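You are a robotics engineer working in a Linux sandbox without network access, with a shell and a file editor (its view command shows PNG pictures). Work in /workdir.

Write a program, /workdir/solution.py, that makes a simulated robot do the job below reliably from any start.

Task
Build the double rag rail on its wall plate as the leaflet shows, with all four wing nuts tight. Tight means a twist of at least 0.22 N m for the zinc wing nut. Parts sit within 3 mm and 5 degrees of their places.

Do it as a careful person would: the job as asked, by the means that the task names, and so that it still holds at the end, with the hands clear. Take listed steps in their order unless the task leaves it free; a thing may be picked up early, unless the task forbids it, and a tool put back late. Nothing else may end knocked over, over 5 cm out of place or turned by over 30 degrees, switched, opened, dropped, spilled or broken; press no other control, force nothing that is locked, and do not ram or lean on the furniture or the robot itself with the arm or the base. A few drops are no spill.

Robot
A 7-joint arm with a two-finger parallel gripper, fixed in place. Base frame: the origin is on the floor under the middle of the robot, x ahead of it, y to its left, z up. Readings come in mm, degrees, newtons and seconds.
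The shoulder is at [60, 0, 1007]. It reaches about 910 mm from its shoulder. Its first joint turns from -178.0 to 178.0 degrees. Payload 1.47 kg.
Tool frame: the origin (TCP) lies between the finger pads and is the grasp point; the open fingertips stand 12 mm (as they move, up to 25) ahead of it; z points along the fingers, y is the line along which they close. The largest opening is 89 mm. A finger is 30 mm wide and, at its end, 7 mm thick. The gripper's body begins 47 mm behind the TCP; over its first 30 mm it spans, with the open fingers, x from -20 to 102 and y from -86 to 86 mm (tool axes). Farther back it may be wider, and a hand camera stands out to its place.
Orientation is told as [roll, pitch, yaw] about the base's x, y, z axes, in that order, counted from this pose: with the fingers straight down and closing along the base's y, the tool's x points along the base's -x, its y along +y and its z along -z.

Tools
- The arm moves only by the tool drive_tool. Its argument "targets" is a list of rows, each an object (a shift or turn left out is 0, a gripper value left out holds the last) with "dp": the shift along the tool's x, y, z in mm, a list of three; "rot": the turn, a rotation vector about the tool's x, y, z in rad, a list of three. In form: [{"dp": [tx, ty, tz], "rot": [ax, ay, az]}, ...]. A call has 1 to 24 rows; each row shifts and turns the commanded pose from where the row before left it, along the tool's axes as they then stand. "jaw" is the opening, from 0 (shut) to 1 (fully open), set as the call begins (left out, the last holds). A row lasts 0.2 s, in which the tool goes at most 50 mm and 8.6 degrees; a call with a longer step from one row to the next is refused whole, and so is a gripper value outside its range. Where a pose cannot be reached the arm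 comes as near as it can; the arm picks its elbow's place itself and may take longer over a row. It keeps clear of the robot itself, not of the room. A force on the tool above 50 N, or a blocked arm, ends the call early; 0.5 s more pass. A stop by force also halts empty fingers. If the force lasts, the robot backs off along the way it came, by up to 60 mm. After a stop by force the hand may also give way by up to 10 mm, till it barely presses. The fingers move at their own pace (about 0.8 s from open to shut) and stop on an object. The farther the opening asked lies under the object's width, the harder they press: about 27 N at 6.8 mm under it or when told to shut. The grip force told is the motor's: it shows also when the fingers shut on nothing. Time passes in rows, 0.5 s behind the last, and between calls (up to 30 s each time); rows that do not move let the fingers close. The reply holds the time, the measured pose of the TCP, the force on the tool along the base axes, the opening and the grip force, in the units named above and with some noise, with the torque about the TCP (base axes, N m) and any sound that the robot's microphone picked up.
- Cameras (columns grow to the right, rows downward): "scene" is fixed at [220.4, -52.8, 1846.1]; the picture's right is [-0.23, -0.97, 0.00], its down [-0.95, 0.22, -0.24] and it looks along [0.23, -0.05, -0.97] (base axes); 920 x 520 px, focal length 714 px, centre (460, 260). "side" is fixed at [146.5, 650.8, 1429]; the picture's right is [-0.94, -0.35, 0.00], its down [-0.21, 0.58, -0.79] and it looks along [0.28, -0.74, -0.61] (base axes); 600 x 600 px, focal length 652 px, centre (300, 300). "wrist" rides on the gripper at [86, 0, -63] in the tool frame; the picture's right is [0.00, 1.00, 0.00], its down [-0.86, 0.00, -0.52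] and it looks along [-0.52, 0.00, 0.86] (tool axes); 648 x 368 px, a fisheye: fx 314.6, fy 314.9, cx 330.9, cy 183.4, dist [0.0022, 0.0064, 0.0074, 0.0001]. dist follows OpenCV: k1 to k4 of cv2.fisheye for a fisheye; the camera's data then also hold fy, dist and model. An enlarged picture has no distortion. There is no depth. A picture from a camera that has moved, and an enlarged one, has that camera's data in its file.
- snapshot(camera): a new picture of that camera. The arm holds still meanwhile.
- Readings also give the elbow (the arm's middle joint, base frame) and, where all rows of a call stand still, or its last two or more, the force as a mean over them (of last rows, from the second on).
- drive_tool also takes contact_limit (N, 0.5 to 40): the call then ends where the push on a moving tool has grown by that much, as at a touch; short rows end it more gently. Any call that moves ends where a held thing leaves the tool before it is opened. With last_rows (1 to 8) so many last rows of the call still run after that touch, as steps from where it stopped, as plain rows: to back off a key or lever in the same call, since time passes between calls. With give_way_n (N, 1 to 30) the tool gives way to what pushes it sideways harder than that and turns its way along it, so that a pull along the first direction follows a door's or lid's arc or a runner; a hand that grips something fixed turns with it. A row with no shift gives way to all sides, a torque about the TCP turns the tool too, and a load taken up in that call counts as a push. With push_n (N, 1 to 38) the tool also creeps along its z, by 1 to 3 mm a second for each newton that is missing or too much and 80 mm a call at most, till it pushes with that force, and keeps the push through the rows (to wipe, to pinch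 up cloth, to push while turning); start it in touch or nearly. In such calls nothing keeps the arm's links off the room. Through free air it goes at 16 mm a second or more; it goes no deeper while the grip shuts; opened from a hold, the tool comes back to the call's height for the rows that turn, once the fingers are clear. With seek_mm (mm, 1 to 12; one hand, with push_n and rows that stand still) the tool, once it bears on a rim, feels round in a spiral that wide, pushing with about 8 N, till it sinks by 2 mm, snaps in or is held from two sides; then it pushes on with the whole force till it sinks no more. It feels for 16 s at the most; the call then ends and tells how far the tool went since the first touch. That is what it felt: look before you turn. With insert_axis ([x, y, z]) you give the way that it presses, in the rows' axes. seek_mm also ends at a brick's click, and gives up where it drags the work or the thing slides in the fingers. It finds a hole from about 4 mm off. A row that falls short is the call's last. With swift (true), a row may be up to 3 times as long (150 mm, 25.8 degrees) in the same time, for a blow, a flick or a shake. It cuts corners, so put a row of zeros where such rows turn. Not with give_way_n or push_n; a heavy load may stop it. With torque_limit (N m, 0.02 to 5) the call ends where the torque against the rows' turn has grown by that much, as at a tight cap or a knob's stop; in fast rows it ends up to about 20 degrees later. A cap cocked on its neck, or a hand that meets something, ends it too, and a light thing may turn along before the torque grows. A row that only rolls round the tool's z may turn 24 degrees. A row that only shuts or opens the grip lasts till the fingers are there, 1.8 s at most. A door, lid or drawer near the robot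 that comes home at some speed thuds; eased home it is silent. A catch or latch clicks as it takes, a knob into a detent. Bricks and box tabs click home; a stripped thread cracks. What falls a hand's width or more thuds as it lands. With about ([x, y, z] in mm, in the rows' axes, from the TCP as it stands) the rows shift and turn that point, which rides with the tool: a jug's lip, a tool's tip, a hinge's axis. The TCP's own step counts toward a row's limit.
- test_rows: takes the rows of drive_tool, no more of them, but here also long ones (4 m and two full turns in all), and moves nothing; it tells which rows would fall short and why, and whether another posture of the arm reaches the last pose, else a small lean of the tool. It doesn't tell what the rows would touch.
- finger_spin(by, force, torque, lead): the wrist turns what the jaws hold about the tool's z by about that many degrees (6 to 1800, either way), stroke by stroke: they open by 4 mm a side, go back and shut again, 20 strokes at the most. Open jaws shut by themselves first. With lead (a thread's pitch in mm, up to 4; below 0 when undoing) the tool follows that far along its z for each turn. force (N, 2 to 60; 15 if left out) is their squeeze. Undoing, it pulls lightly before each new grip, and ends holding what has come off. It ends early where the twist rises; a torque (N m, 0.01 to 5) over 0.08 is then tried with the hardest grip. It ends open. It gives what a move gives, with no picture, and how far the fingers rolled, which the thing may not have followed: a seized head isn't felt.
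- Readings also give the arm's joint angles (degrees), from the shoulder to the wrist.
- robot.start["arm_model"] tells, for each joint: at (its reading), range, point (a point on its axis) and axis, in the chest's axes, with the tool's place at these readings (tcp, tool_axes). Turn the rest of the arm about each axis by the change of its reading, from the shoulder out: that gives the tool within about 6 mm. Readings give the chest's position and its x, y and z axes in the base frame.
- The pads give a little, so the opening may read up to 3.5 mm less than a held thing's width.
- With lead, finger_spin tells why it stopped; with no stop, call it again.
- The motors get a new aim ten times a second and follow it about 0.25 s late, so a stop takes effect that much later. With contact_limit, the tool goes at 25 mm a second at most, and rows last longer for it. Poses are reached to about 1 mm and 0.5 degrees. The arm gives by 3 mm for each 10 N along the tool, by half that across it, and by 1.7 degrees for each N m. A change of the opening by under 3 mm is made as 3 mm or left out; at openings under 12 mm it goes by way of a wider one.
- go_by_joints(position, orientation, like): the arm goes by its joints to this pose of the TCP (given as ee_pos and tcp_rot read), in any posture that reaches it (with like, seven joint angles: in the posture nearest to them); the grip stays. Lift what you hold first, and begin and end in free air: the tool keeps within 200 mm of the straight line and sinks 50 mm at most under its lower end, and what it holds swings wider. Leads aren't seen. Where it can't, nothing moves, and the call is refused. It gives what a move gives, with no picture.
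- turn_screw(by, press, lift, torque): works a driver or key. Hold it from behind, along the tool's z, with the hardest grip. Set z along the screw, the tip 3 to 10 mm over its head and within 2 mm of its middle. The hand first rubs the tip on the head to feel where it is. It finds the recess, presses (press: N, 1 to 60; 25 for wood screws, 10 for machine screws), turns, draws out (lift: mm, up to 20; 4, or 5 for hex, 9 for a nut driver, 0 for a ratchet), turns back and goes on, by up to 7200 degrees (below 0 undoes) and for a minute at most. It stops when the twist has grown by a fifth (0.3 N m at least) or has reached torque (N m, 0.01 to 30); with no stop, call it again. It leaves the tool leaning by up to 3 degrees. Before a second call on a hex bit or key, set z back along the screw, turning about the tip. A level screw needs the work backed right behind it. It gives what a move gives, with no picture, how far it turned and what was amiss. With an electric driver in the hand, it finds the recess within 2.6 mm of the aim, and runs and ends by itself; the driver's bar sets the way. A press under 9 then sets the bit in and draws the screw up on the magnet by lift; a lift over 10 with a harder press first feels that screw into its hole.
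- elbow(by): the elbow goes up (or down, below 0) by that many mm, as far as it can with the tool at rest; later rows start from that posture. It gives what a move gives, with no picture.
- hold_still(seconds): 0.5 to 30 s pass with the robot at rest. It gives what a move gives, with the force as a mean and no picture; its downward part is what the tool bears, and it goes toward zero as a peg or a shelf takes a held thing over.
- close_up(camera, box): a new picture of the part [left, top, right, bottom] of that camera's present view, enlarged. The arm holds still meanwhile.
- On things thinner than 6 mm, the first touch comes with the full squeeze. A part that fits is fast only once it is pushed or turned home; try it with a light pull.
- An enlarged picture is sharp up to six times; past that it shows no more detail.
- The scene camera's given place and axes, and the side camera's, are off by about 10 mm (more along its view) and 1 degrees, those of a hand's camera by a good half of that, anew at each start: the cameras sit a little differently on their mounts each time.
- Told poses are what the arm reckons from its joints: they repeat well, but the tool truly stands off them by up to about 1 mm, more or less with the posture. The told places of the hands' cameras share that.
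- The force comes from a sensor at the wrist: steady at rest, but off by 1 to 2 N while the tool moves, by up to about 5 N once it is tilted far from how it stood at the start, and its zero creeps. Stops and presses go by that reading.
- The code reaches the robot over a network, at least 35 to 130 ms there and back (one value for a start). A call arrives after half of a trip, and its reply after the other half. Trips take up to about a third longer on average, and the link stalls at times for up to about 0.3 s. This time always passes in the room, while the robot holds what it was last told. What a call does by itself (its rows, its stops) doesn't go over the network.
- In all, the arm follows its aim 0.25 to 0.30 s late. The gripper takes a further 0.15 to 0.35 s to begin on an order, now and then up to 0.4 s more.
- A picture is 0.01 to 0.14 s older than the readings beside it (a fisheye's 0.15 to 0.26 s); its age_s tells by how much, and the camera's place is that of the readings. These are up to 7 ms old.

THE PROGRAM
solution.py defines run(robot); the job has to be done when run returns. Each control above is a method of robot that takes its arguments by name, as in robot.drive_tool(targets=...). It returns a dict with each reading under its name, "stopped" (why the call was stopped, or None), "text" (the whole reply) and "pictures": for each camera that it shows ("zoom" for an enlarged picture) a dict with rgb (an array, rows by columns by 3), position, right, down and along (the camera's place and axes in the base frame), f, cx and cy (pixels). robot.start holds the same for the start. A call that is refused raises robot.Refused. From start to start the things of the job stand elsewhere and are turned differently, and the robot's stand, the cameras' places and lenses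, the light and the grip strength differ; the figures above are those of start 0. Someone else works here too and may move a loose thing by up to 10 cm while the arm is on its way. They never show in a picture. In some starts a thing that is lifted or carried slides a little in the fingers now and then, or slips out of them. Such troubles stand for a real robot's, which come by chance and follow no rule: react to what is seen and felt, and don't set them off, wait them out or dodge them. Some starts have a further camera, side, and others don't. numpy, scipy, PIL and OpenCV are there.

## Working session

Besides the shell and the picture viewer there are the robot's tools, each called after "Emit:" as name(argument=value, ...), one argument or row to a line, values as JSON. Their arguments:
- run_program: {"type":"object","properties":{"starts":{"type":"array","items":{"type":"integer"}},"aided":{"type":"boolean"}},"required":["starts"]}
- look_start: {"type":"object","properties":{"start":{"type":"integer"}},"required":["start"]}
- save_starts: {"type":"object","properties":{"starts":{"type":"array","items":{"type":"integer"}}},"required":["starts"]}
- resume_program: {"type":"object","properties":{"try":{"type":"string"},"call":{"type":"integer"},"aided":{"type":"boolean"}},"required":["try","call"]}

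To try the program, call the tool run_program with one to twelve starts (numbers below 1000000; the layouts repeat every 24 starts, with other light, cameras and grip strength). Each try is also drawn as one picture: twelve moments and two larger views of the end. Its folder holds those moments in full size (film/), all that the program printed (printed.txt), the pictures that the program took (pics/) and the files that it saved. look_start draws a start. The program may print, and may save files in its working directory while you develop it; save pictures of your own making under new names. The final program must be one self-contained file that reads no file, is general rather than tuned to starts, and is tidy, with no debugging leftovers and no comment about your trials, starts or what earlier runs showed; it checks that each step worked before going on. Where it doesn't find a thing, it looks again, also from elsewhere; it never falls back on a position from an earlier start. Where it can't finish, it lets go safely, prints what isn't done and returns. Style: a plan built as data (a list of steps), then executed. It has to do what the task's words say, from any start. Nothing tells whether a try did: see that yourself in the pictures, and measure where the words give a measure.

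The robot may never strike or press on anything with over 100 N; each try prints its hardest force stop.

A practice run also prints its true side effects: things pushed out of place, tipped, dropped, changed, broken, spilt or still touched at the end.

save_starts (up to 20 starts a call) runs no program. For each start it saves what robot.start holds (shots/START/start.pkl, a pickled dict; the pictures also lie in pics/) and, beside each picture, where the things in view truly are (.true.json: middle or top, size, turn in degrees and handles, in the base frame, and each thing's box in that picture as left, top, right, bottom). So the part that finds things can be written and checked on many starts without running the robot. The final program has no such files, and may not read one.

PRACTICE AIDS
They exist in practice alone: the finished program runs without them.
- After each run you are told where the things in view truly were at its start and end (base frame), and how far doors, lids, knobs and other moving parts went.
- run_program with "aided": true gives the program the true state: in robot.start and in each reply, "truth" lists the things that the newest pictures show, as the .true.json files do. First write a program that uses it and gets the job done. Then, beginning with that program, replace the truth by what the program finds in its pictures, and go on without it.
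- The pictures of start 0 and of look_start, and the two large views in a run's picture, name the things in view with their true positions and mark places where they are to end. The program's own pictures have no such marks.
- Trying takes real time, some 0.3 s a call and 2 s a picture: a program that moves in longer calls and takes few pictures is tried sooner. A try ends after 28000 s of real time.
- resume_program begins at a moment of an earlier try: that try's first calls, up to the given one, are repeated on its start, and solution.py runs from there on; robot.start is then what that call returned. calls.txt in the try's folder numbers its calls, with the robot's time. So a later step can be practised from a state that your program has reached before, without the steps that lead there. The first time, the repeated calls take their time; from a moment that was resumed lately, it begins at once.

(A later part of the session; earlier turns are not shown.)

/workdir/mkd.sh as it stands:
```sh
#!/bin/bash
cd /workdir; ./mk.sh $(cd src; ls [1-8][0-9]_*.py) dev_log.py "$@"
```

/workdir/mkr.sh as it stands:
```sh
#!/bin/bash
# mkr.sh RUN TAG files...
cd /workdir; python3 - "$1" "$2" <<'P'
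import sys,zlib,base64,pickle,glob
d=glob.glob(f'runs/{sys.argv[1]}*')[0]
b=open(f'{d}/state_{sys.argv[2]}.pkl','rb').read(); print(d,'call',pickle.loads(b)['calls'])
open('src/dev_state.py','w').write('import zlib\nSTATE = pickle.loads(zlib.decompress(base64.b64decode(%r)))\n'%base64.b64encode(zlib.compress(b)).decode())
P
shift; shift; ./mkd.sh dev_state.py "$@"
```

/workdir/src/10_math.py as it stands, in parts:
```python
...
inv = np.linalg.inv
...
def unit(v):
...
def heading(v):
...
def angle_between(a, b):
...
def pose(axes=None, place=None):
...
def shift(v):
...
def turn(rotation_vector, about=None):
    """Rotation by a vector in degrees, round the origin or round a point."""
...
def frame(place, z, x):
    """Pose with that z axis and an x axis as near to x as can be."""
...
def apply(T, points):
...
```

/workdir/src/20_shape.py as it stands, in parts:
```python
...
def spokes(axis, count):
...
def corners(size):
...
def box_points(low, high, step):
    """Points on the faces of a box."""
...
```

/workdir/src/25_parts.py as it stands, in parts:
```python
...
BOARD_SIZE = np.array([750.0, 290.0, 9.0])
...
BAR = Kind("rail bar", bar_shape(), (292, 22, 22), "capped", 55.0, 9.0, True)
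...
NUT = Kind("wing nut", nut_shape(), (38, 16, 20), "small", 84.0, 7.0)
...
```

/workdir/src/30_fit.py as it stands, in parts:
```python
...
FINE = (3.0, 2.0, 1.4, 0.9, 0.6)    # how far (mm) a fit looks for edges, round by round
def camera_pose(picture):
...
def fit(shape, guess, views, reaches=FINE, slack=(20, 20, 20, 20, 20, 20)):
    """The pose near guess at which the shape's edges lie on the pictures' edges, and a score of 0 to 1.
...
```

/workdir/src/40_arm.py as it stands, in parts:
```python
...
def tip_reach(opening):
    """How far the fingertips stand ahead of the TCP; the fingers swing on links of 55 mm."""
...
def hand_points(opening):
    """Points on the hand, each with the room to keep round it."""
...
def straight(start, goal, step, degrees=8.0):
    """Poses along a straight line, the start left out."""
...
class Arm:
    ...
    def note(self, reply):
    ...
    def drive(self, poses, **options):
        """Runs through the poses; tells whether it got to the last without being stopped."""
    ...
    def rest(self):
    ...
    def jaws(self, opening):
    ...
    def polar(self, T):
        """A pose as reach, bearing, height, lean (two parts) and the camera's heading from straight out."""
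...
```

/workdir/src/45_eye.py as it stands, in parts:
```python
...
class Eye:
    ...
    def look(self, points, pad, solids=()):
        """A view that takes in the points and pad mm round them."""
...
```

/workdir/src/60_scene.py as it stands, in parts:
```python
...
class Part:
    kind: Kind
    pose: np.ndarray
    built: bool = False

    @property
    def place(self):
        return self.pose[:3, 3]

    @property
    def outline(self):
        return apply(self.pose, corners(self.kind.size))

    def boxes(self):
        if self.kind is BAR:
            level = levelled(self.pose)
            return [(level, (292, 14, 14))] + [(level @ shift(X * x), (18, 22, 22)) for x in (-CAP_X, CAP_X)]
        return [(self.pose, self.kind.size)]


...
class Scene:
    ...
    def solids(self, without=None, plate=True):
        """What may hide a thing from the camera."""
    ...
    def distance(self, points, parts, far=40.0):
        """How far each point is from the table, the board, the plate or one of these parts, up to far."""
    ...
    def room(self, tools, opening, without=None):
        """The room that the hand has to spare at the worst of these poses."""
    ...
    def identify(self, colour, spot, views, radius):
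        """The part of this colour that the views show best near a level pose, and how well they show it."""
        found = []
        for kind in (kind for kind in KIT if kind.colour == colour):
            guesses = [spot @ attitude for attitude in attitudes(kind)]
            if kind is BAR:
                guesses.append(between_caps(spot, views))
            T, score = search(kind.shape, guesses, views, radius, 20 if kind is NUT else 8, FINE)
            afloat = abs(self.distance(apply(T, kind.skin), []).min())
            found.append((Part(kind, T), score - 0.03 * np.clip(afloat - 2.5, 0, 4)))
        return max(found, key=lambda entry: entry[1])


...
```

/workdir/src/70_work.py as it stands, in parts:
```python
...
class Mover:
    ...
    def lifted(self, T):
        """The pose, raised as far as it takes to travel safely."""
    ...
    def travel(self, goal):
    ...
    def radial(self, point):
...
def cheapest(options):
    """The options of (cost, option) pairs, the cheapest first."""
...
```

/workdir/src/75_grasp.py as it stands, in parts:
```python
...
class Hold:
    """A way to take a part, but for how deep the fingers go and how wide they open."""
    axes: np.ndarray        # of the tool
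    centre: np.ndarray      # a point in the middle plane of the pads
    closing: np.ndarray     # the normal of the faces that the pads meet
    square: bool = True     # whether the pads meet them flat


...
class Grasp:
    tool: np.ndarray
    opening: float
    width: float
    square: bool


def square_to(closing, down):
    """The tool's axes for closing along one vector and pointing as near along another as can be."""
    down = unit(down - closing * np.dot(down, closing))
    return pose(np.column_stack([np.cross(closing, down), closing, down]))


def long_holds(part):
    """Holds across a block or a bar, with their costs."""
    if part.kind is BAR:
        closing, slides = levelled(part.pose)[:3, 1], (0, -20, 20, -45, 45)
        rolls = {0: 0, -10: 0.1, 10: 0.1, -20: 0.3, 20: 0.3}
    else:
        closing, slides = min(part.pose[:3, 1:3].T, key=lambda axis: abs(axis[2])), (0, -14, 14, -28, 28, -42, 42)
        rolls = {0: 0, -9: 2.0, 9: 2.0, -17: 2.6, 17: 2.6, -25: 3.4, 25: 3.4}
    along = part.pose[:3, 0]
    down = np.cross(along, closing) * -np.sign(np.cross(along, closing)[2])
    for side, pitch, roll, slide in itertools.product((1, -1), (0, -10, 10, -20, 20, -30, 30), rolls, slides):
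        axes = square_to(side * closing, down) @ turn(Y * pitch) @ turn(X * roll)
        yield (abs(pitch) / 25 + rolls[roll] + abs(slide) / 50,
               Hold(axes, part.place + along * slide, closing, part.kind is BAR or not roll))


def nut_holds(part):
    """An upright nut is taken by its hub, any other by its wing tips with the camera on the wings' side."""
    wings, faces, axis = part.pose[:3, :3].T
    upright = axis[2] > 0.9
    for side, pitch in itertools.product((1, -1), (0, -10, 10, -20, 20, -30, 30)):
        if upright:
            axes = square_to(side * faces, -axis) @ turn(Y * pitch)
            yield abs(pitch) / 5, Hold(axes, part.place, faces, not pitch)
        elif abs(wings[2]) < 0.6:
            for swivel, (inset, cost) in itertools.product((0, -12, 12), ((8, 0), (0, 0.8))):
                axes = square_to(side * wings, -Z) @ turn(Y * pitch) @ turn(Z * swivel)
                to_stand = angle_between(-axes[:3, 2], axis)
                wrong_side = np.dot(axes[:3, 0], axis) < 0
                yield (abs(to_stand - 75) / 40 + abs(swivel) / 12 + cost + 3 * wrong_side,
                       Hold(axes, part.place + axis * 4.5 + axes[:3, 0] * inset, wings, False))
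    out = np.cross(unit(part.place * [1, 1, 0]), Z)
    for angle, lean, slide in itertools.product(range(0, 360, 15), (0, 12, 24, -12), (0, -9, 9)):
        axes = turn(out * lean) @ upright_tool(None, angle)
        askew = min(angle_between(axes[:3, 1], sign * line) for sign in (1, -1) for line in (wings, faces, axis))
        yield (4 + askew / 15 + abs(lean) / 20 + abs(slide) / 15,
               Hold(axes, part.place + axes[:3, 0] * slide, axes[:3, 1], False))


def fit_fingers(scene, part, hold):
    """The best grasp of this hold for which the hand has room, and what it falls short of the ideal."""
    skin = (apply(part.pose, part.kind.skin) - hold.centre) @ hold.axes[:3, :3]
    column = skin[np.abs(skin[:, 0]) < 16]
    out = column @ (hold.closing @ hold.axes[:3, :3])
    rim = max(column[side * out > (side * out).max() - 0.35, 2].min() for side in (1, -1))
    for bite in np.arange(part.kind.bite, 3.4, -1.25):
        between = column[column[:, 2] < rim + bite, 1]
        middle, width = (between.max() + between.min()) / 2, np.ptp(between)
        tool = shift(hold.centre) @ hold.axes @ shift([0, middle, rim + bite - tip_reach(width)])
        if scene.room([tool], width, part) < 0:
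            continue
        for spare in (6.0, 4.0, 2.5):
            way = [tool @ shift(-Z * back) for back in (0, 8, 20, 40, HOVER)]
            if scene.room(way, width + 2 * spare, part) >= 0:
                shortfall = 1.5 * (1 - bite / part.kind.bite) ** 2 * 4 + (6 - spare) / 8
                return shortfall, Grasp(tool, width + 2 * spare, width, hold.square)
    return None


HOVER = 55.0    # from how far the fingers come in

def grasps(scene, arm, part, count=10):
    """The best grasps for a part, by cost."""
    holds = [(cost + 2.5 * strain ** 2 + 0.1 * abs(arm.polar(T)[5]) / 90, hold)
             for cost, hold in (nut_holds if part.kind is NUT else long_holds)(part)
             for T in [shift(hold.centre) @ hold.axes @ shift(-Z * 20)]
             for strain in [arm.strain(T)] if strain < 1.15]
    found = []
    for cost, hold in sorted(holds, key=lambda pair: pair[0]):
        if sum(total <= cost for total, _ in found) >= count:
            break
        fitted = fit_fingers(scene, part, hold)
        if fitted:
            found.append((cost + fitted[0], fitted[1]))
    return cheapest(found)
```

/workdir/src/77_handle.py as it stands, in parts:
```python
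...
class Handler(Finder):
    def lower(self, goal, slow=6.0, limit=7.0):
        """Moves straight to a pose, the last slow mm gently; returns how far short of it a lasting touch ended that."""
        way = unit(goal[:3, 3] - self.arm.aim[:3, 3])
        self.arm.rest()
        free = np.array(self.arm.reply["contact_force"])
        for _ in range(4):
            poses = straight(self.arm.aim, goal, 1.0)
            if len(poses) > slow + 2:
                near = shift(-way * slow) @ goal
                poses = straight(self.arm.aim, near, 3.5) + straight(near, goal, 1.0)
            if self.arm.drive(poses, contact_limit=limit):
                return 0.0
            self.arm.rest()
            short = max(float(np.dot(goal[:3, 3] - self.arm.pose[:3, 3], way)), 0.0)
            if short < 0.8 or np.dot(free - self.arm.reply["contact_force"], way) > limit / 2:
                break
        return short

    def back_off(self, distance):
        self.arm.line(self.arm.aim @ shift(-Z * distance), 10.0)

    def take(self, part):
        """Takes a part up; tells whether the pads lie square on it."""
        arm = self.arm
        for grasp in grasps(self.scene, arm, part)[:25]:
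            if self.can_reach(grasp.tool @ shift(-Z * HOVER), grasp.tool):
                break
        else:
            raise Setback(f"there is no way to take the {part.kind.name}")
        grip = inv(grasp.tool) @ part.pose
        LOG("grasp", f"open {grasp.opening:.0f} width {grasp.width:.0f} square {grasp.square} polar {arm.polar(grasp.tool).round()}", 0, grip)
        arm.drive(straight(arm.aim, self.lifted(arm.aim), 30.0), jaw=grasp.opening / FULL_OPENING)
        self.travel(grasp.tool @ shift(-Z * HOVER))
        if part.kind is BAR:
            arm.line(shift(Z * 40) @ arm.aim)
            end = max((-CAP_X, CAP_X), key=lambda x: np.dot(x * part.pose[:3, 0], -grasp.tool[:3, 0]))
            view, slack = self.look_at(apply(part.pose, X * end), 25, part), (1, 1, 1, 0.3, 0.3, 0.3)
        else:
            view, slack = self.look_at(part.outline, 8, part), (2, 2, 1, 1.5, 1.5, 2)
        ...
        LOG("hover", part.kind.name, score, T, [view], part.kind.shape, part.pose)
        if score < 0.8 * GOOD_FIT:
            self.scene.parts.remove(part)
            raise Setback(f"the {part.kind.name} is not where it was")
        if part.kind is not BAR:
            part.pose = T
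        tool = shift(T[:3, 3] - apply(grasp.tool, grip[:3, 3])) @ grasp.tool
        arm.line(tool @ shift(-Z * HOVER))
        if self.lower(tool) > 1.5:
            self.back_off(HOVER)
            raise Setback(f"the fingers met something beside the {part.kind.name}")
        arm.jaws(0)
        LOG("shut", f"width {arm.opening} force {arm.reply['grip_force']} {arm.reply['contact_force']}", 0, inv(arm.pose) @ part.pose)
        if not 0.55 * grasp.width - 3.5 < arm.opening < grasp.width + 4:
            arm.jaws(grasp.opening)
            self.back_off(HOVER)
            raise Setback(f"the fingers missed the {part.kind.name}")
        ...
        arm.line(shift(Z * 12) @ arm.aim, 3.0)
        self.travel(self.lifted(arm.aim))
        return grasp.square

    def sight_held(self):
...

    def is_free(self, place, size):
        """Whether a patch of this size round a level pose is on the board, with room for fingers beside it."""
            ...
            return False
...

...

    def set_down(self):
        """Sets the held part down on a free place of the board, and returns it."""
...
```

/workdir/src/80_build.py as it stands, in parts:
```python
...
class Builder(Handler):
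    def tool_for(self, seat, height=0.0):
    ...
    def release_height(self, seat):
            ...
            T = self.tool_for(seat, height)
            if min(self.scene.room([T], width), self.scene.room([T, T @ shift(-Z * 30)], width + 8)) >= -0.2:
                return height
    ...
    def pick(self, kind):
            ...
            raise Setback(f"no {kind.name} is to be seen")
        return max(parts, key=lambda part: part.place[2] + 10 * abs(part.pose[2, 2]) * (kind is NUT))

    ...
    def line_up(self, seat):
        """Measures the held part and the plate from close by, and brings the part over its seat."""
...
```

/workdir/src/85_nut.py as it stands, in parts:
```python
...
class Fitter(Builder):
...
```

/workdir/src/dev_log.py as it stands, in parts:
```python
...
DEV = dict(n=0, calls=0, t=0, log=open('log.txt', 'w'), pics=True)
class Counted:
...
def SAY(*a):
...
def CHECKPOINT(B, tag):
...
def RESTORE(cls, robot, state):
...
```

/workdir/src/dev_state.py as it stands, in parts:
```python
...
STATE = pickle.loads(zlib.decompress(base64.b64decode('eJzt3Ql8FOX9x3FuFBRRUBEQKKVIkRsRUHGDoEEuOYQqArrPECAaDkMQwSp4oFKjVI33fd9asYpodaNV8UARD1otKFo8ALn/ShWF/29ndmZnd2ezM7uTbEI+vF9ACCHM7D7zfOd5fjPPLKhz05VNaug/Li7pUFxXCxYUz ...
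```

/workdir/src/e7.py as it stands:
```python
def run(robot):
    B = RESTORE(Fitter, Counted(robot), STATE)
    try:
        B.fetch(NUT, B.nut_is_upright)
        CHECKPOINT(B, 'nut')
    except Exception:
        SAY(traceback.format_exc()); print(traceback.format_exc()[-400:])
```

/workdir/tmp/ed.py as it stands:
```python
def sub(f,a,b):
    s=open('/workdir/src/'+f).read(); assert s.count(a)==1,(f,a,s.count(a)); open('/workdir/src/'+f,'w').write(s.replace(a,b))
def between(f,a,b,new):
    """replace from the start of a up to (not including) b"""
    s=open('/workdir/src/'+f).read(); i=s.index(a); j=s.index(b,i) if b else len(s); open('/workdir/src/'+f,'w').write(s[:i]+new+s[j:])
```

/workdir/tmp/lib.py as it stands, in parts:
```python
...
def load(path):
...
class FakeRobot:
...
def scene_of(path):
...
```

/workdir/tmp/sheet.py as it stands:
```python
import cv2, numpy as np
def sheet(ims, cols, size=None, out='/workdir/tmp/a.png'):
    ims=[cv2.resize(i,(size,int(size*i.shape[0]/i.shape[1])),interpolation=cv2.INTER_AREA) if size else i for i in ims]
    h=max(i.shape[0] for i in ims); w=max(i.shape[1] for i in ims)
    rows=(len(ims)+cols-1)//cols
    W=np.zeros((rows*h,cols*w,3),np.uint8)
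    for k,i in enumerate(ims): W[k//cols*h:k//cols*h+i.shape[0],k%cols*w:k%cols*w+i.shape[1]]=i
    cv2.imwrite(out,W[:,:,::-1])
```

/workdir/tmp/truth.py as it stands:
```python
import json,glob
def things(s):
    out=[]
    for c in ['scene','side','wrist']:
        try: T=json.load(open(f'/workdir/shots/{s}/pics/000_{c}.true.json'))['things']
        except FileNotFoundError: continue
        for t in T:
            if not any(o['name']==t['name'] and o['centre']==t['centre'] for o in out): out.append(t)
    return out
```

```bash
cd /workdir/tmp; python3 - <<'E'
from ed import *
between('75_grasp.py','def nut_holds','    out = np.cross(unit','''def nut_holds(part):
    """An upright nut is taken by its hub, any other by its wing tips; if need be, anyhow."""
    wings, faces, axis = part.pose[:3, :3].T
    for side, pitch in itertools.product((1, -1), (0, -10, 10, -20, 20, -30, 30, 45, 60)):
        if part.upright:
            yield abs(pitch) / 5, Hold(square_to(side * faces, -axis) @ turn(Y * pitch), part.place, faces)
        elif abs(wings[2]) < 0.6:
            for swivel, inset in itertools.product((0, -12, 12), (8, 0, -8)):
                axes = square_to(side * wings, -Z) @ turn(Y * pitch) @ turn(Z * swivel)
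                yield (abs(pitch) / 50 + abs(swivel) / 12,
                       Hold(axes, part.place + axis * 4.5 + axes[:3, 0] * inset, wings))
''')
sub('75_grasp.py','''    square: bool = True     # whether the pads meet them flat
''','')
sub('75_grasp.py','''    square: bool
''','')
sub('75_grasp.py',''', closing, part.kind is BAR or not roll))''',''', closing))''')
sub('75_grasp.py',''', axes[:3, 1], False))''',''', axes[:3, 1]))''')
sub('75_grasp.py',''', width, hold.square)''',''', width)''')
sub('75_grasp.py','''        if fitted:
            found.append((cost + fitted[0], fitted[1]))
''','''        if fitted:
            shortfall, grasp = fitted
            if not part.upright:
                cost += min((c for c, _ in ways_down(part.kind, inv(grasp.tool) @ part.pose, grasp.width)), default=9)
            found.append((cost + shortfall, grasp))
''')
sub('75_grasp.py','''HOVER = 55.0 ''','''def ways_down(kind, grip, width):
    """How a part held like this can be set down on a bare top, as costs and poses of the tool over the spot.

    Right side up is best. A part may be let go at some slant, from which it falls to its rest.
    """
    along, side, up = grip[:3, :3].T
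    back = -Z if kind is NUT else unit(along * along[2] - Z)
    rests = [(0, up, 24 if kind is NUT else 40), (3, side, 8), (3, -side, 8), (7, back, 0)]
    if kind.two_sided:
        rests.append((0, -up, 40))
    hand, needed = hand_points(round(width + 10))
    for cost, top, most in rests:
        for slant in np.arange(0, min(most, angle_between(top, back)) + 1, 4):
            axes = inv(frame(None, apply(turn(unit(np.cross(top, back)) * slant), top), along))
            underside = apply(axes @ grip, kind.skin)[:, 2].min()
            fall = max(0.0, underside - (hand @ axes[2, :3] - needed).min() + 0.1)
            if fall < 3.5:
                lift = Z * (fall - underside) - apply(axes, grip[:3, 3]) * [1, 1, 0]
                yield cost + slant / 20 + fall / 3, shift(lift) @ axes


HOVER = 55.0 ''')
sub('60_scene.py','''    def boxes(self):
        if self.kind is BAR:''','''    @property
    def upright(self):
        up = abs(self.pose[2, 2]) if self.kind.two_sided else self.pose[2, 2]
        return self.kind is BAR or up > (0.9 if self.kind is NUT else 0.75)

    def boxes(self):
        if self.kind is BAR:''')
between('77_handle.py','    def is_free','    def set_down','''    def is_free(self, spot, kind):
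        """Whether a level pose is a place on the board with room for a part and for the hand round it."""
        half = np.array([25, 25, 0] if kind is NUT else [kind.size[0] / 2, 20, 0])
        if np.any(np.abs(apply(inv(self.scene.board) @ spot, corners(2 * half))[:, :2]) > BOARD_SIZE[:2] / 2 - 8):
            return False
        space = box_points(Z * 7 - half - [8, 14, 0], Z * 7 + half + [8, 14, 0], 8)
        if kind is NUT:
            space = np.vstack([space] + [spokes(Z, 60) * radius + Z * 55 for radius in (70, 95, 120)])
        return self.scene.distance(apply(spot, space), self.scene.parts).min() > 6.9

    def berths(self):
        """Poses of the tool that set the held part down on a free place of the board, the best first."""
        arm, kind = self.arm, self.held.kind
        foot = shift([*arm.shoulder[:2], self.scene.board[2, 3]])
        options = []
        for cost, tool in ways_down(kind, self.grip, arm.opening):
            for reach, yaw in itertools.product(range(300, 601, 25), range(0, 360, 15)):
                strain = arm.strain(foot @ shift(X * reach) @ turn(Z * yaw) @ tool)
                if strain < 0.8:
                    options.append((cost + abs(reach - 450) / 300 + 2 * strain, (reach, yaw, tool)))

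        @functools.lru_cache(maxsize=None)
        def free_spots(reach, yaw):
            spots = (foot @ turn(Z * (self.radial(arm.pose[:3, 3]) + swing)) @ shift(X * reach) @ turn(Z * yaw)
                     for swing in sorted(range(-140, 141, 4), key=abs))
            return [spot for spot in spots if self.is_free(spot, kind)]

        return (spot @ tool for reach, yaw, tool in cheapest(options) for spot in free_spots(reach, yaw))

''')
sub('77_handle.py','''        self.travel(self.lifted(arm.aim))
        return grasp.square
''','''        self.travel(self.lifted(arm.aim))
''')
sub('77_handle.py','''Takes a part up; tells whether the pads lie square on it.''','''Takes a part up.''')
sub('77_handle.py',''' square {grasp.square}''','')
sub('80_build.py','''10 * abs(part.pose[2, 2]) * (kind is NUT))''','''10 * part.upright)''')
E
cd ..; ./mkr.sh 012 end e7.py
```

```text
runs/012_start0 call 553
```

Emit:
resume_program(
  try="012_start0",
  call=553,
)

```text
start 0: the program ran to its end; ended at 915 s after 156 calls; force stops 0; side effects: none; picture: runs/015_start0/film.png
truly, at the start (base frame, mm): wall plate middle [510.0, -120.0, 791.0], turned -90.0 degrees; spacer block middle [515.0, 90.0, 759.0], turned -90.0 degrees; lower saddle middle [526.0, 182.0, 756.0], turned -85.0 degrees; upper clamp middle [537.0, 274.0, 753.0], turned -165.0 degrees; steel strap middle [378.0, 215.0, 760.0], turned -90.0 degrees; rail bar middle [398.0, -120.0, 760.0], turned -90.0 degrees; spacer block middle [515.0, -454.0, 759.0], turned -90.0 degrees; lower saddle middle [515.0, -330.0, 756.0], turned -90.0 degrees; upper clamp middle [501.0, -392.0, 756.0], turned -113.0 degrees; steel strap middle [378.0, -455.0, 760.0], turned -90.0 degrees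; rail bar middle [318.0, -184.0, 758.0], turned -73.0 degrees; zinc wing nut middle [299.0, 177.0, 750.0], turned 93.0 degrees; zinc wing nut middle [321.0, 27.0, 757.0], turned -35.0 degrees; zinc wing nut middle [571.0, -506.0, 748.0], turned -58.0 degrees; zinc wing nut middle [498.0, -512.0, 748.0], turned 7.0 degrees
truly, at the end (base frame, mm): wall plate middle [510.0, -120.0, 791.0], turned -90.0 degrees; spacer block middle [511.0, -9.0, 780.0], turned -90.0 degrees; lower saddle middle [510.0, -10.0, 797.0], turned -89.0 degrees; upper clamp middle [511.0, -230.0, 813.0], turned 90.0 degrees; steel strap middle [511.0, -10.0, 822.0], turned -90.0 degrees; rail bar middle [491.0, -118.0, 805.0], turned -90.0 degrees; spacer block middle [511.0, -230.0, 780.0], turned -90.0 degrees; lower saddle middle [511.0, -231.0, 797.0], turned -90.0 degrees; upper clamp middle [510.0, -10.0, 813.0], turned -90.0 degrees; steel strap middle [511.0, -230.0, 822.0], turned -90.0 degrees; rail bar middle [531.0, -119.0, 805.0], turned -90.0 degrees; zinc wing nut middle [299.0, 177.0, 750.0], turned 93.0 degrees; zinc wing nut middle [489.0, 149.0, 757.0], turned 49.0 degrees; zinc wing nut middle [571.0, -506.0, 748.0], turned -58.0 degrees; zinc wing nut middle [498.0, -512.0, 748.0], turned 7.0 degrees; rag rail leaflet middle [750.0, -21.0, 873.0], turned -84.0 degrees
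Traceback (most recent call last):
  File "solution.py", line 1673, in run
    B.fetch(NUT, B.nut_is_upright)
    ~~~~~~~^^^^^^^^^^^^^^^^^^^^^^^
  File "solution.py", line 1551, in fetch
    raise Setback(f"the {kind.name} does not come to lie well in the hand")
<run_path>.Setback: the wing nut does not come to lie well in the hand
```

```bash
cd /workdir/runs/015*; pwd; cat log.txt | cut -c1-320
```

```text
/workdir/runs/015_start0
  1 c554 t0 grasp open 49 width 37 polar [257.   6. 777. -34.   8.  56.] 0.00 [11.8  0.7 18.5] [-42.6 -52.6  91.6]
  2 c558 t703 hover wing nut 0.66 [320.5  27.5 757.2] [ 81.2 -40.1 -13.1] moved [0.5 0.9 1. ] [ 0.  -0.1  0.1]
  3 c562 t712 shut width 37.5 force 27.0 [-0.5, 0.5, 0.4] 0.00 [12.1  0.9 18.2] [-42.6 -52.5  91.6]
  4 c566 t715 held wing nut 0.61 [12.   0.7 18.5] [-42.2 -52.7  91.7] moved [-0.1 -0.2  0.2] [0.3 0.1 0.2]
  5 c567 t715 berth [452.  22. 781. -30.  -0. 102.] 0.00 [475.5 172.7 758.6] [88.7 17.7 17.7]
  6 c570 t722 short  0.00 [476.8 172.8 780.4] [ 71.3 137.  -26.6]
  7 c580 t735 examine wing nut 0.50 [477.6 172.7 757. ] [ -39.   122.1 -125.9]
  8 c581 t735 grasp open 32 width 20 polar [452.  22. 781.  -0.   0.  -7.] 0.00 [ 0.  -0.1 24.3] [-14.8 116.  117.1]
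  9 c585 t745 hover wing nut 0.57 [477.8 172.6 756.9] [ -38.7  121.4 -125.6] moved [ 0.2 -0.1 -0. ] [-0.  -0.6  0.5]
 10 c589 t753 shut width 14.3 force 26.1 [0.0, -1.1, 4.3] 0.00 [ 0.  -0.5 26.2] [-14.  116.6 116.9]
 11 c593 t756 held wing nut 0.55 [-4.8  2.9 24. ] [-12.8 117.7 123.2] moved [-4.8  3.3 -2.2] [2.1 4.3 3.3]
 12 c594 t756 berth [ 454.   22.  781.  -11.    6. -105.] 0.00 [475.7 172.3 757. ] [-65.6 -74.8  74.8]
 13 c597 t764 short  0.00 [478.7 174.  782.1] [ 127.4 -111.7   11.6]
 14 c607 t774 examine wing nut 0.58 [472.7 166.6 757.3] [-66.4 -64.2  41.4]
 15 c608 t774 grasp open 35 width 23 polar [445.  22. 780.  -0.  -0.  38.] 0.00 [-0.   0.6 22.8] [ 90.9   5.6 -21.9]
 16 c612 t784 hover wing nut 0.54 [472.6 166.2 757. ] [-66.3 -64.   41.7] moved [-0.2 -0.4 -0.3] [-0.1  0.2  0.1]
 17 c616 t791 shut width 14.3 force 27.3 [0.3, -0.4, 3.0] 0.00 [ 0.2  0.8 24. ] [ 91.2   5.6 -21.7]
 18 c620 t795 held wing nut 0.32 [ 7.8 -4.1 25.4] [ 91.1   4.4 -15.9] moved [ 7.6 -5.   1.4] [-0.5 -4.4  2.9]
 19 c621 t795 berth [457.  22. 780.  -1.  17. -10.] 0.00 [477.  169.2 757. ] [-88.8 -17.3  17.3]
   call 624 drive_tool {'contact_limit': 4.0} t: 801.4 | ee_pos: [482.1, 173.1, 781.5] | tcp_rot: [3.7, -16.9, -168.5] | contact_force: [0.1, 0.7, 0.7] | ft_torque: [-0.1, 0.01, 0.03] | gripper_width: 14.0 | grip_force: 26.8 | stopped in row 9: the force on the tool changed by as much as was asked; the commanded pose n
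   call 626 drive_tool {'contact_limit': 4.0} t: 803.6 | ee_pos: [482.3, 173.0, 781.5] | tcp_rot: [3.7, -17.1, -168.5] | contact_force: [0.1, 0.4, 0.7] | ft_torque: [-0.07, -0.02, 0.03] | gripper_width: 14.0 | grip_force: 26.4 | stopped in row 2: the force on the tool changed by as much as was asked; the commanded pose
   call 628 drive_tool {'contact_limit': 4.0} t: 805.9 | ee_pos: [481.9, 173.2, 781.6] | tcp_rot: [3.9, -16.6, -169.0] | contact_force: [0.2, 0.3, 0.4] | ft_torque: [-0.03, 0.03, 0.01] | gripper_width: 14.0 | grip_force: 27.0 | stopped in row 2: the force on the tool changed by as much as was asked; the commanded pose 
   call 630 drive_tool {'contact_limit': 4.0} t: 808.1 | ee_pos: [482.3, 173.2, 781.5] | tcp_rot: [3.7, -17.1, -169.0] | contact_force: [0.0, 0.6, 0.2] | ft_torque: [-0.07, 0.02, 0.03] | gripper_width: 14.0 | grip_force: 26.9 | stopped in row 3: the force on the tool changed by as much as was asked; the commanded pose 
 20 c631 t809 short  1.63 [482.3 173.2 781.5] [172.   17.4 -25.3]
 21 c641 t820 examine wing nut 0.59 [478.9 177.3 755.6] [  6.1 154.9  87.7]
 22 c642 t820 grasp open 49 width 37 polar [460.  24. 775.   0.   0.  61.] 0.00 [-11.9   0.   19.7] [-46.   46.  -81.2]
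 23 c646 t829 hover wing nut 0.50 [478.9 177.3 755.9] [  7.2 153.4  90.8] moved [ 0.  -0.   0.3] [ 2.3  0.5 -0.4]
 24 c650 t837 shut width 38.1 force 27.3 [-0.2, 0.3, 0.3] 0.00 [-12.2  -0.3  19.5] [-47.3  48.  -79.5]
 25 c654 t841 held wing nut 0.59 [-11.    0.   18.6] [-47.2  47.  -80.5] moved [ 1.2  0.3 -0.9] [-0.8 -0.8 -0.4]
 26 c655 t841 berth [450.  20. 779. -29.   0. -90.] 0.00 [482.1 155.9 757. ] [89.  15.9 15.9]
   call 658 drive_tool {'contact_limit': 4.0} t: 850.2 | ee_pos: [482.3, 155.5, 780.2] | tcp_rot: [0.3, 29.8, 110.7] | contact_force: [-0.7, 0.5, 0.5] | ft_torque: [-0.03, -0.05, 0.03] | gripper_width: 38.1 | grip_force: 26.9 | stopped in row 9: the force on the tool changed by as much as was asked; the commanded pose 
   call 660 drive_tool {'contact_limit': 4.0} t: 852.4 | ee_pos: [482.3, 155.5, 780.2] | tcp_rot: [0.2, 29.7, 110.7] | contact_force: [-0.3, 0.1, 0.2] | ft_torque: [-0.01, -0.03, 0.02] | gripper_width: 38.1 | grip_force: 26.6 | stopped in row 2: the force on the tool changed by as much as was asked; the commanded pose 
   call 662 drive_tool {'contact_limit': 4.0} t: 854.8 | ee_pos: [482.3, 155.4, 780.2] | tcp_rot: [0.1, 29.6, 110.6] | contact_force: [-0.5, 0.3, -0.1] | ft_torque: [-0.05, -0.06, 0.02] | gripper_width: 38.1 | grip_force: 27.2 | stopped in row 2: the force on the tool changed by as much as was asked; the commanded pose
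   call 664 drive_tool {'contact_limit': 4.0} t: 857.2 | ee_pos: [482.3, 155.4, 780.2] | tcp_rot: [0.1, 29.5, 110.6] | contact_force: [-0.7, 0.4, 0.2] | ft_torque: [-0.04, -0.05, 0.03] | gripper_width: 38.1 | grip_force: 27.2 | stopped in row 2: the force on the tool changed by as much as was asked; the commanded pose 
 27 c665 t858 short  1.59 [482.4 155.4 780.2] [131.2 -90.9  34.5]
 28 c675 t868 examine wing nut 0.50 [479.9 155.4 756.6] [91.2  2.6 29.9]
 29 c676 t868 grasp open 34 width 22 polar [448.  20. 779.  -0.  -0.  10.] 0.00 [ 0.  -0.5 22.9] [-90.5   6.4  20.9]
 30 c680 t879 hover wing nut 0.45 [479.7 155.3 756.6] [91.3  2.3 29.2] moved [-0.2 -0.1 -0. ] [ 0.1  0.2 -0.6]
 31 c684 t887 shut width 15.1 force 27.1 [-0.1, 0.7, 2.8] 0.00 [-0.8 -0.2 24.2] [-90.5   5.7  21.1]
 32 c688 t890 held wing nut 0.43 [-4.1 -6.4 19.3] [-87.4  12.8  14.8] moved [-3.3 -6.2 -4.9] [ 1.9  0.8 -8.9]
 33 c689 t890 berth [458.  19. 777.  -1.  10.   2.] 0.00 [482.3 155.3 759. ] [91.1  9.9 22. ]
   call 692 drive_tool {'contact_limit': 4.0} t: 896.3 | ee_pos: [491.4, 154.1, 781.2] | tcp_rot: [0.8, -9.9, -158.4] | contact_force: [-0.1, 0.4, 0.3] | ft_torque: [-0.05, 0.0, 0.01] | gripper_width: 15.1 | grip_force: 26.9 | stopped in row 8: the force on the tool changed by as much as was asked; the commanded pose n
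   call 694 drive_tool {'contact_limit': 4.0} t: 898.7 | ee_pos: [491.2, 153.6, 781.2] | tcp_rot: [0.8, -10.0, -158.4] | contact_force: [-0.5, -0.1, 0.6] | ft_torque: [-0.04, -0.02, 0.01] | gripper_width: 15.1 | grip_force: 26.9 | stopped in row 4: the force on the tool changed by as much as was asked; the commanded po
   call 696 drive_tool {'contact_limit': 4.0} t: 901.0 | ee_pos: [491.3, 153.7, 781.3] | tcp_rot: [0.7, -9.9, -158.5] | contact_force: [-0.1, 0.0, 0.1] | ft_torque: [-0.04, 0.0, 0.02] | gripper_width: 15.1 | grip_force: 27.3 | stopped in row 3: the force on the tool changed by as much as was asked; the commanded pose n
   call 698 drive_tool {'contact_limit': 4.0} t: 903.2 | ee_pos: [491.2, 153.8, 781.3] | tcp_rot: [0.8, -9.7, -158.5] | contact_force: [0.1, 0.2, 0.0] | ft_torque: [-0.05, 0.03, 0.01] | gripper_width: 15.1 | grip_force: 27.5 | stopped in row 3: the force on the tool changed by as much as was asked; the commanded pose n
 34 c699 t904 short  3.85 [491.3 154.  781.3] [173.7  33.1 -14.5]
 35 c709 t915 examine wing nut 0.52 [488.9 148.4 757.1] [90.6 25.9 52. ]
Traceback (most recent call last):
  File "solution.py", line 1673, in run
    B.fetch(NUT, B.nut_is_upright)
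    ~~~~~~~^^^^^^^^^^^^^^^^^^^^^^^
  File "solution.py", line 1551, in fetch
    raise Setback(f"the {kind.name} does not come to lie well in the hand")
<run_path>.Setback: the wing nut does not come to lie well in the hand
```

```bash
cd /workdir/tmp; cat > t2.py <<'E'
from lib import *
def LOG(*a): pass
s,st=scene_of('/workdir/runs/012_start0/state_end.pkl')
start=pickle.load(open('/workdir/shots/0/start.pkl','rb'))
B=Fitter(FakeRobot(start)); B.scene=s
p=[p for p in s.parts if p.kind is NUT and abs(p.place[0]-320)<5][0]
p.pose=shift([477.6,172.7,757.])@turn([-39.,122.1,-125.9]); print(p.pose)
for c,h in list(nut_holds(p))[:170]:
    if abs(h.axes[:3,1]@h.closing)<0.999: continue
    T=shift(h.centre)@h.axes@shift(-Z*20); f=fit_fingers(s,p,h)
    if f:
        g=inv(f[1].tool)@p.pose
        print(round(c,2),B.arm.polar(T).round(),round(B.arm.strain(T),2),round(f[0],2),g[:3,3],g[:3,2],[round(c,2) for c,_ in ways_down(NUT,g,37)][:3])
E
python3 t2.py
```

```text
[[ -0.91  -0.29   0.31 477.6 ]
 [ -0.3   -0.08  -0.95 172.7 ]
 [  0.3   -0.95  -0.02 757.  ]
 [  0.     0.     0.     1.  ]]
5.2 [452.  22. 777.  -0.   0. -22.] 0.0 0.0 [ 0.   -1.11 21.74] [0.31 0.95 0.02] [np.float64(3.37), np.float64(3.2), np.float64(3.4)]
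5.8 [444.  23. 777.  -0.   0. -23.] 0.0 0.0 [ 9.   -1.11 21.74] [0.31 0.95 0.02] [np.float64(3.76), np.float64(3.4), np.float64(7.0)]
5.8 [460.  22. 777.  -0.   0. -22.] 0.0 0.0 [-9.    0.54 21.83] [0.31 0.95 0.02] [np.float64(3.0), np.float64(3.2), np.float64(3.4)]
5.79 [448.  22. 777.  -1. -12. -22.] 0.0 0.19 [ 0.   -0.96 22.77] [0.31 0.95 0.01] [np.float64(4.34), np.float64(4.06), np.float64(7.0)]
6.39 [440.  23. 775.  -1. -12. -23.] 0.0 0.77 [ 9.   -0.98 24.02] [0.31 0.95 0.01] [np.float64(7.0)]
6.39 [456.  22. 778.  -0. -12. -22.] 0.0 0.0 [-9.   -0.03 21.57] [0.31 0.95 0.01] [np.float64(3.51), np.float64(3.43), np.float64(3.4)]
```

```bash
cd /workdir/tmp; python3 - <<'E'
from ed import *
between('77_handle.py','    def lower(','    def back_off','''    def lower(self, goal, slow=6.0, limit=7.0):
        """Moves straight to a pose, the last slow mm gently; returns how far short of it something is in the way."""
        way = unit(goal[:3, 3] - self.arm.aim[:3, 3])
        short = math.inf
        while True:
            poses = straight(self.arm.aim, goal, 1.0)
            if len(poses) > slow + 2:
                near = shift(-way * slow) @ goal
                poses = straight(self.arm.aim, near, 3.5) + straight(near, goal, 1.0)
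            if self.arm.drive(poses, contact_limit=limit):
                return 0.0
            before, short = short, max(float(np.dot(goal[:3, 3] - self.arm.pose[:3, 3], way)), 0.0)
            if short < 0.8 or short > before - 0.6:
                return short

''')
between('75_grasp.py','        elif abs(wings[2]) < 0.6:','    out = np.cross(unit','''        elif abs(wings[2]) < 0.75:
            for level, swivel, inset in itertools.product((1, 0.5, 0), (0, -12, 12), (8, 0, -8)):
                closing = unit(wings * [1, 1, 1 - level])
                axes = square_to(side * closing, -Z) @ turn(Y * pitch) @ turn(Z * swivel)
                if angle_between(closing, wings) < 23 and (level == 1 or abs(wings[2]) > 0.1):
                    yield (abs(pitch) / 50 + abs(swivel) / 12 + angle_between(closing, wings) / 60,
                           Hold(axes, part.place + axis * 4.5 + axes[:3, 0] * inset, axes[:3, 1]))
''')
sub('75_grasp.py','yield (4 + askew','yield (8 + askew')
between('75_grasp.py','    for bite in np.arange','def ways_down','''    for bite in np.arange(part.kind.bite, 2.4 if part.kind is NUT else 3.4, -0.75):
        between = column[column[:, 2] < rim + bite, 1]
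        middle, width = (between.max() + between.min()) / 2, np.ptp(between)
        tool = shift(hold.centre) @ hold.axes @ shift([0, middle, rim + bite - tip_reach(width)])
        if scene.room([tool], width, part) < -0.6:
            continue
        for spare in (6.0, 4.0, 2.5) if bite > 5 else (4.0, 2.5):
            way = [tool @ shift(-Z * back) for back in (0, 8, 20, 40, HOVER)]
            if scene.room(way, width + 2 * spare, part) >= 0:
                shortfall = 4 * (1 - bite / part.kind.bite) ** 2 + (6 - spare) / 8
                return shortfall, Grasp(tool, width + 2 * spare, width, bite)
    return None


''')
sub('75_grasp.py','''    width: float
''','''    width: float
    bite: float
''')
sub('77_handle.py','''        if self.lower(tool) > 1.5:''','''        deeper = 1.0 if grasp.bite < 5 else 0.0     # a shallow grasp feels for what the part lies on
        if self.lower(tool @ shift(Z * deeper), limit=4.0) > deeper + 1.5:''')
sub('77_handle.py','''width {grasp.width:.0f} polar''','''width {grasp.width:.0f} bite {grasp.bite} polar''')
sub('60_scene.py','''            afloat = abs(self.distance(apply(T, kind.skin), []).min())
            found.append((Part(kind, T), score - 0.03 * np.clip(afloat - 2.5, 0, 4)))
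''','''            afloat = self.distance(apply(T, kind.skin), []).min()
            T = shift(-Z * afloat) @ T if abs(afloat) < 2 else T
            found.append((Part(kind, T), score - 0.03 * np.clip(abs(afloat) - 2.5, 0, 4)))
''')
E
cd ..; ./mkr.sh 012 end e7.py
```

```text
runs/012_start0 call 553
```

Emit:
resume_program(
  try="012_start0",
  call=553,
)

```text
start 0: the program ran to its end; ended at 755 s after 37 calls; force stops 0; side effects: rr nut1 is still touched; picture: runs/016_start0/film.png
truly, at the start (base frame, mm): wall plate middle [510.0, -120.0, 791.0], turned -90.0 degrees; spacer block middle [515.0, 90.0, 759.0], turned -90.0 degrees; lower saddle middle [526.0, 182.0, 756.0], turned -85.0 degrees; upper clamp middle [537.0, 274.0, 753.0], turned -165.0 degrees; steel strap middle [378.0, 215.0, 760.0], turned -90.0 degrees; rail bar middle [398.0, -120.0, 760.0], turned -90.0 degrees; spacer block middle [515.0, -454.0, 759.0], turned -90.0 degrees; lower saddle middle [515.0, -330.0, 756.0], turned -90.0 degrees; upper clamp middle [501.0, -392.0, 756.0], turned -113.0 degrees; steel strap middle [378.0, -455.0, 760.0], turned -90.0 degrees; rail bar middle [318.0, -184.0, 758.0], turned -73.0 degrees; zinc wing nut middle [299.0, 177.0, 750.0], turned 93.0 degrees; zinc wing nut middle [321.0, 27.0, 757.0], turned -35.0 degrees; zinc wing nut middle [571.0, -506.0, 748.0], turned -58.0 degrees; zinc wing nut middle [498.0, -512.0, 748.0], turned 7.0 degrees
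truly, at the end (base frame, mm): wall plate middle [510.0, -120.0, 791.0], turned -90.0 degrees; spacer block middle [511.0, -9.0, 780.0], turned -90.0 degrees; lower saddle middle [510.0, -10.0, 797.0], turned -89.0 degrees; upper clamp middle [511.0, -230.0, 813.0], turned 90.0 degrees; steel strap middle [511.0, -10.0, 822.0], turned -90.0 degrees; rail bar middle [491.0, -118.0, 805.0], turned -90.0 degrees; spacer block middle [511.0, -230.0, 780.0], turned -90.0 degrees; lower saddle middle [511.0, -231.0, 797.0], turned -90.0 degrees; upper clamp middle [510.0, -10.0, 813.0], turned -90.0 degrees; steel strap middle [511.0, -230.0, 822.0], turned -90.0 degrees; rail bar middle [531.0, -119.0, 805.0], turned -90.0 degrees; zinc wing nut middle [299.0, 177.0, 750.0], turned 93.0 degrees; zinc wing nut middle [468.0, 185.0, 862.0], turned 43.0 degrees; zinc wing nut middle [571.0, -506.0, 748.0], turned -58.0 degrees; zinc wing nut middle [498.0, -512.0, 748.0], turned 7.0 degrees; rail board middle [450.0, -120.0, 749.0], turned -90.0 degrees
```

```bash
cd /workdir/runs/016*; pwd; cat log.txt | cut -c1-220
```

```text
/workdir/runs/016_start0
  1 c554 t0 grasp open 45 width 37 bite 2.5 polar [ 253.    4.  774.    0.   -0. -129.] 0.00 [-12.5   0.   17.9] [-55.7  76.7 -56.1]
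  2 c558 t706 hover wing nut 0.60 [319.9  26.5 757.1] [ 80.5 -39.3 -13.4] moved [-0.  -0.2  1. ] [-0.6  0.8  0.2]
  3 c561 t714 shut width 37.2 force 26.8 [-0.2, 0.8, 0.5] 0.00 [-12.6  -0.4  16.8] [-56.4  77.2 -56. ]
  4 c565 t718 held wing nut 0.71 [-12.8  -0.1  17.1] [-56.   76.6 -55.9] moved [-0.2  0.3  0.3] [ 0.2 -0.6  0.2]
  5 c566 t718 berth [451.  25. 777. -74.   5. -94.] 0.00 [471.8 181.4 760.4] [16.3  0.5 39.2]
  6 c568 t724 short  0.00 [466.2 194.2 777.7] [ 98.6 -66.6  74.5]
  7 c578 t735 examine wing nut 0.45 [469.7 184.2 758.6] [   0.3    0.  -136.7]
  8 c579 t735 grasp open 28 width 16 bite 7.0 polar [449.  24. 776.   0.  -0.  19.] 0.00 [-0.   0.  17.5] [   0. -180.   -0.]
  9 c583 t744 hover wing nut 0.63 [469.7 184.4 759.1] [  -0.3   -0.  -136.8] moved [-0.   0.2  0.5] [-0.2  0.4 -0. ]
 10 c586 t751 shut width 16.0 force 26.9 [-0.1, 0.6, 0.1] 0.00 [-0.2  1.  17.6] [ -0.4 179.6   0.3]
 11 c590 t755 held wing nut 0.64 [-0.5  0.1 17.7] [ -0.2 179.3  -0.2] moved [-0.3 -1.   0.1] [-0.3 -0.3 -0.1]
== checkpoint nut call 590
```

```bash
cd /workdir; cat > src/e8.py <<'E'
def ZOOM(B, cam, P, r, name):
    pic = START_PICS[cam]; q = apply(inv(camera_pose(pic)), P); u = q[:2] / q[2] * pic['f'] + [pic['cx'], pic['cy']]; h = r / q[2] * pic['f']
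    im = B.arm.robot.close_up(camera=cam, box=[int(u[0] - h), int(u[1] - h), int(u[0] + h), int(u[1] + h)])['pictures']['zoom']['rgb']
    DEV['n'] += 1; cv2.imwrite(f"L{DEV['n']:03d}_{name}.jpg", cv2.resize(im, (600, 600))[..., ::-1])
def WLOOK(B, name):
    v = B.eye.look(apply(B.arm.pose, Z * 20), 28); DEV['n'] += 1
    cv2.imwrite(f"L{DEV['n']:03d}_{name}.jpg", cv2.resize(np.clip(v.rgb * 1.3, 0, 255).astype(np.uint8), (600, 600))[..., ::-1])
def run(robot):
    B = RESTORE(Fitter, Counted(robot), STATE); A = B.arm
    try:
        seat = shift([-110, -43, NUT.level]) @ turn(Z * 0)
        B.line_up(seat)
        DEV['verbose'] = 1
        s = B.lower(B.tool_for(seat, 3), slow=20, limit=4.0)
        LOG('touch', '', s, inv(B.scene.plate @ seat) @ A.pose @ B.grip); WLOOK(B, 'touch')
        CHECKPOINT(B, 'touch')
        A.note(A.robot.finger_spin(by=720, lead=1.25)); A.aim = A.pose
        LOG('spun', '', s, inv(B.scene.plate @ seat) @ A.pose @ B.grip); WLOOK(B, 'spun')
    except Exception:
        SAY(traceback.format_exc()); print(traceback.format_exc()[-400:])
E
./mkr.sh 016 nut e8.py
```

```text
runs/016_start0 call 590
```

Emit:
resume_program(
  try="016_start0",
  call=590,
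)

```text
start 0: the program ran to its end; ended at 815 s after 15 calls; force stops 0; side effects: none; picture: runs/017_start0/film.png
truly, at the start (base frame, mm): wall plate middle [510.0, -120.0, 791.0], turned -90.0 degrees; spacer block middle [515.0, 90.0, 759.0], turned -90.0 degrees; lower saddle middle [526.0, 182.0, 756.0], turned -85.0 degrees; upper clamp middle [537.0, 274.0, 753.0], turned -165.0 degrees; steel strap middle [378.0, 215.0, 760.0], turned -90.0 degrees; rail bar middle [398.0, -120.0, 760.0], turned -90.0 degrees; spacer block middle [515.0, -454.0, 759.0], turned -90.0 degrees; lower saddle middle [515.0, -330.0, 756.0], turned -90.0 degrees; upper clamp middle [501.0, -392.0, 756.0], turned -113.0 degrees; steel strap middle [378.0, -455.0, 760.0], turned -90.0 degrees; rail bar middle [318.0, -184.0, 758.0], turned -73.0 degrees; zinc wing nut middle [299.0, 177.0, 750.0], turned 93.0 degrees; zinc wing nut middle [321.0, 27.0, 757.0], turned -35.0 degrees; zinc wing nut middle [571.0, -506.0, 748.0], turned -58.0 degrees; zinc wing nut middle [498.0, -512.0, 748.0], turned 7.0 degrees
truly, at the end (base frame, mm): wall plate middle [510.0, -119.0, 791.0], turned -90.0 degrees; spacer block middle [510.0, -9.0, 780.0], turned -90.0 degrees; lower saddle middle [510.0, -10.0, 797.0], turned -89.0 degrees; upper clamp middle [511.0, -230.0, 813.0], turned 90.0 degrees; steel strap middle [511.0, -10.0, 822.0], turned -90.0 degrees; rail bar middle [491.0, -118.0, 805.0], turned -90.0 degrees; spacer block middle [511.0, -230.0, 780.0], turned -90.0 degrees; lower saddle middle [511.0, -230.0, 797.0], turned -90.0 degrees; upper clamp middle [510.0, -10.0, 813.0], turned -90.0 degrees; steel strap middle [511.0, -230.0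, 822.0], turned -90.0 degrees; rail bar middle [531.0, -118.0, 805.0], turned -90.0 degrees; zinc wing nut middle [299.0, 177.0, 750.0], turned 93.0 degrees; zinc wing nut middle [467.0, -10.0, 840.0], turned 71.0 degrees; zinc wing nut middle [571.0, -506.0, 748.0], turned -58.0 degrees; zinc wing nut middle [498.0, -512.0, 748.0], turned 7.0 degrees; rail board middle [450.0, -120.0, 749.0], turned -90.0 degrees
```

```bash
cd /workdir/runs/017*; pwd; cat log.txt | cut -c1-920; cd /workdir; python3 tmp/mont.py 17 - 1 2 5 7
```

```text
/workdir/runs/017_start0
  1 c593 t758 held wing nut 0.54 [-0.5  0.  17.7] [ -0.4 179.5   0.1] moved [-0. -0.  0.] [0.1 0.1 0.1]
  2 c594 t758 plate  0.76 [ 509.7 -120.4  749.1] [  0.   -0.  -89.9] moved [ 0.2  0.1 -0. ] [0. 0. 0.]
  3 c599 t763 lined  0.00 [ 0.6 -0.3  0.3] [-0.1 -0.  -0.2]
   call 600 drive_tool {'contact_limit': 4.0} t: 765.4 | ee_pos: [466.5, -9.5, 858.9] | tcp_rot: [0.3, 0.5, -89.4] | contact_force: [0.1, 0.3, 0.6] | ft_torque: [-0.04, 0.05, 0.01] | gripper_width: 16.0 | grip_force: 26.9 | stopped in row 8: the force on the tool changed by as much as was asked; the commanded pose now lies on the row's line, as far along as the tool got
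   call 601 drive_tool {'contact_limit': 4.0} t: 766.8 | ee_pos: [466.5, -9.5, 858.9] | tcp_rot: [0.3, 0.5, -89.8] | contact_force: [0.4, 0.4, 0.4] | ft_torque: [-0.06, 0.03, 0.02] | gripper_width: 16.0 | grip_force: 27.2 | stopped in row 4: the force on the tool changed by as much as was asked; the commanded pose now lies on the row's line, as far along as the tool got
  4 c601 t767 touch  5.04 [-0.6  0.2  8. ] [ 0.2 -0.  -0.2]
   call 602 hold_still {'seconds': 0.5} t: 767.8 | ee_pos: [466.7, -9.5, 858.9] | tcp_rot: [-0.1, 0.6, -89.8] | contact_force: [0.2, 0.5, 0.4] | mean force: [0.3, 0.48, 0.11] | ft_torque: [-0.08, -0.03, 0.01] | gripper_width: 16.0 | grip_force: 26.9
   call 603 close_up {'camera': 'wrist', 'box': [262, 255, 412, 263]} 4.15 times; it has an f, cx and cy of its own
== checkpoint touch call 603
   call 604 finger_spin {'by': 720, 'lead': 1.25} t: 815.2 | ee_pos: [466.3, -10.6, 857.2] | tcp_rot: [-0.4, -0.8, 90.4] | contact_force: [-0.4, 0.6, 0.0] | mean force: [-0.26, 0.6, -0.02] | ft_torque: [-0.07, -0.07, 0.0] | gripper_width: 45.1 | grip_force: 0.0 | fingers rolled: 720.0 | strokes: 5
  6 c604 t815 spun  5.04 [-0.7 -0.   6.4] [  -2.     0.7 -180. ]
   call 605 close_up {'camera': 'wrist', 'box': [262, 255, 413, 263]} 4.12 times; it has an f, cx and cy of its own
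```

```bash
cd /workdir; sed -n '1,/^def run/p' src/e8.py | head -n -1 > src/dev_util.py; cat > src/e9.py <<'E'
def run(robot):
    B = RESTORE(Fitter, Counted(robot), STATE); A = B.arm
    try:
        seat = shift([-110, -43, NUT.level])
        def roll(by, step=24.0, lead=0.0, **o):
            n = math.ceil(abs(by) / step)
            return A.drive([A.aim @ turn(Z * by * (i + 1) / n) @ shift(Z * lead * by / 360 * (i + 1) / n) for i in range(n)], **o)
        def state(tag):
            r = A.reply; SAY(tag, 'c', DEV['calls'], 't', r['t'], (inv(B.scene.plate @ seat) @ A.pose @ B.grip)[:3, 3], 'head', round(heading(A.pose[:3, 0]), 1), 'w', r['gripper_width'], 'F', r['contact_force'], 'T', r['ft_torque'], r['stopped'] and r['stopped'][:60])
        for k in range(20):
            ok = roll(180, lead=1.25, torque_limit=0.12); state(f'stroke {k}')
            if not ok: break
            A.jaws(46); roll(-180)
            if k % 3 == 0:
                A.rest(); T0 = A.pose @ B.grip; v = B.eye.look(T0[:3, 3], 28, B.scene.solids()); T, s = fit(NUT.shape, T0, [v], FINE, (0.3, 0.3, 5, 1, 1, 20)); LOG('nut', '', s, inv(B.scene.plate @ seat) @ T, [v], NUT.shape, None, T)
            A.jaws(0); state('   shut')
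        CHECKPOINT(B, 'snug'); WLOOK(B, 'snug')
        for k in range(12):
            roll(4, step=2); state('slow')
            if abs(A.reply['ft_torque'][2]) > 0.5: break
        WLOOK(B, 'tight')
    except Exception:
        SAY(traceback.format_exc()); print(traceback.format_exc()[-400:])
E
./mkr.sh 017 touch dev_util.py e9.py
```

```text
runs/017_start0 call 603
```

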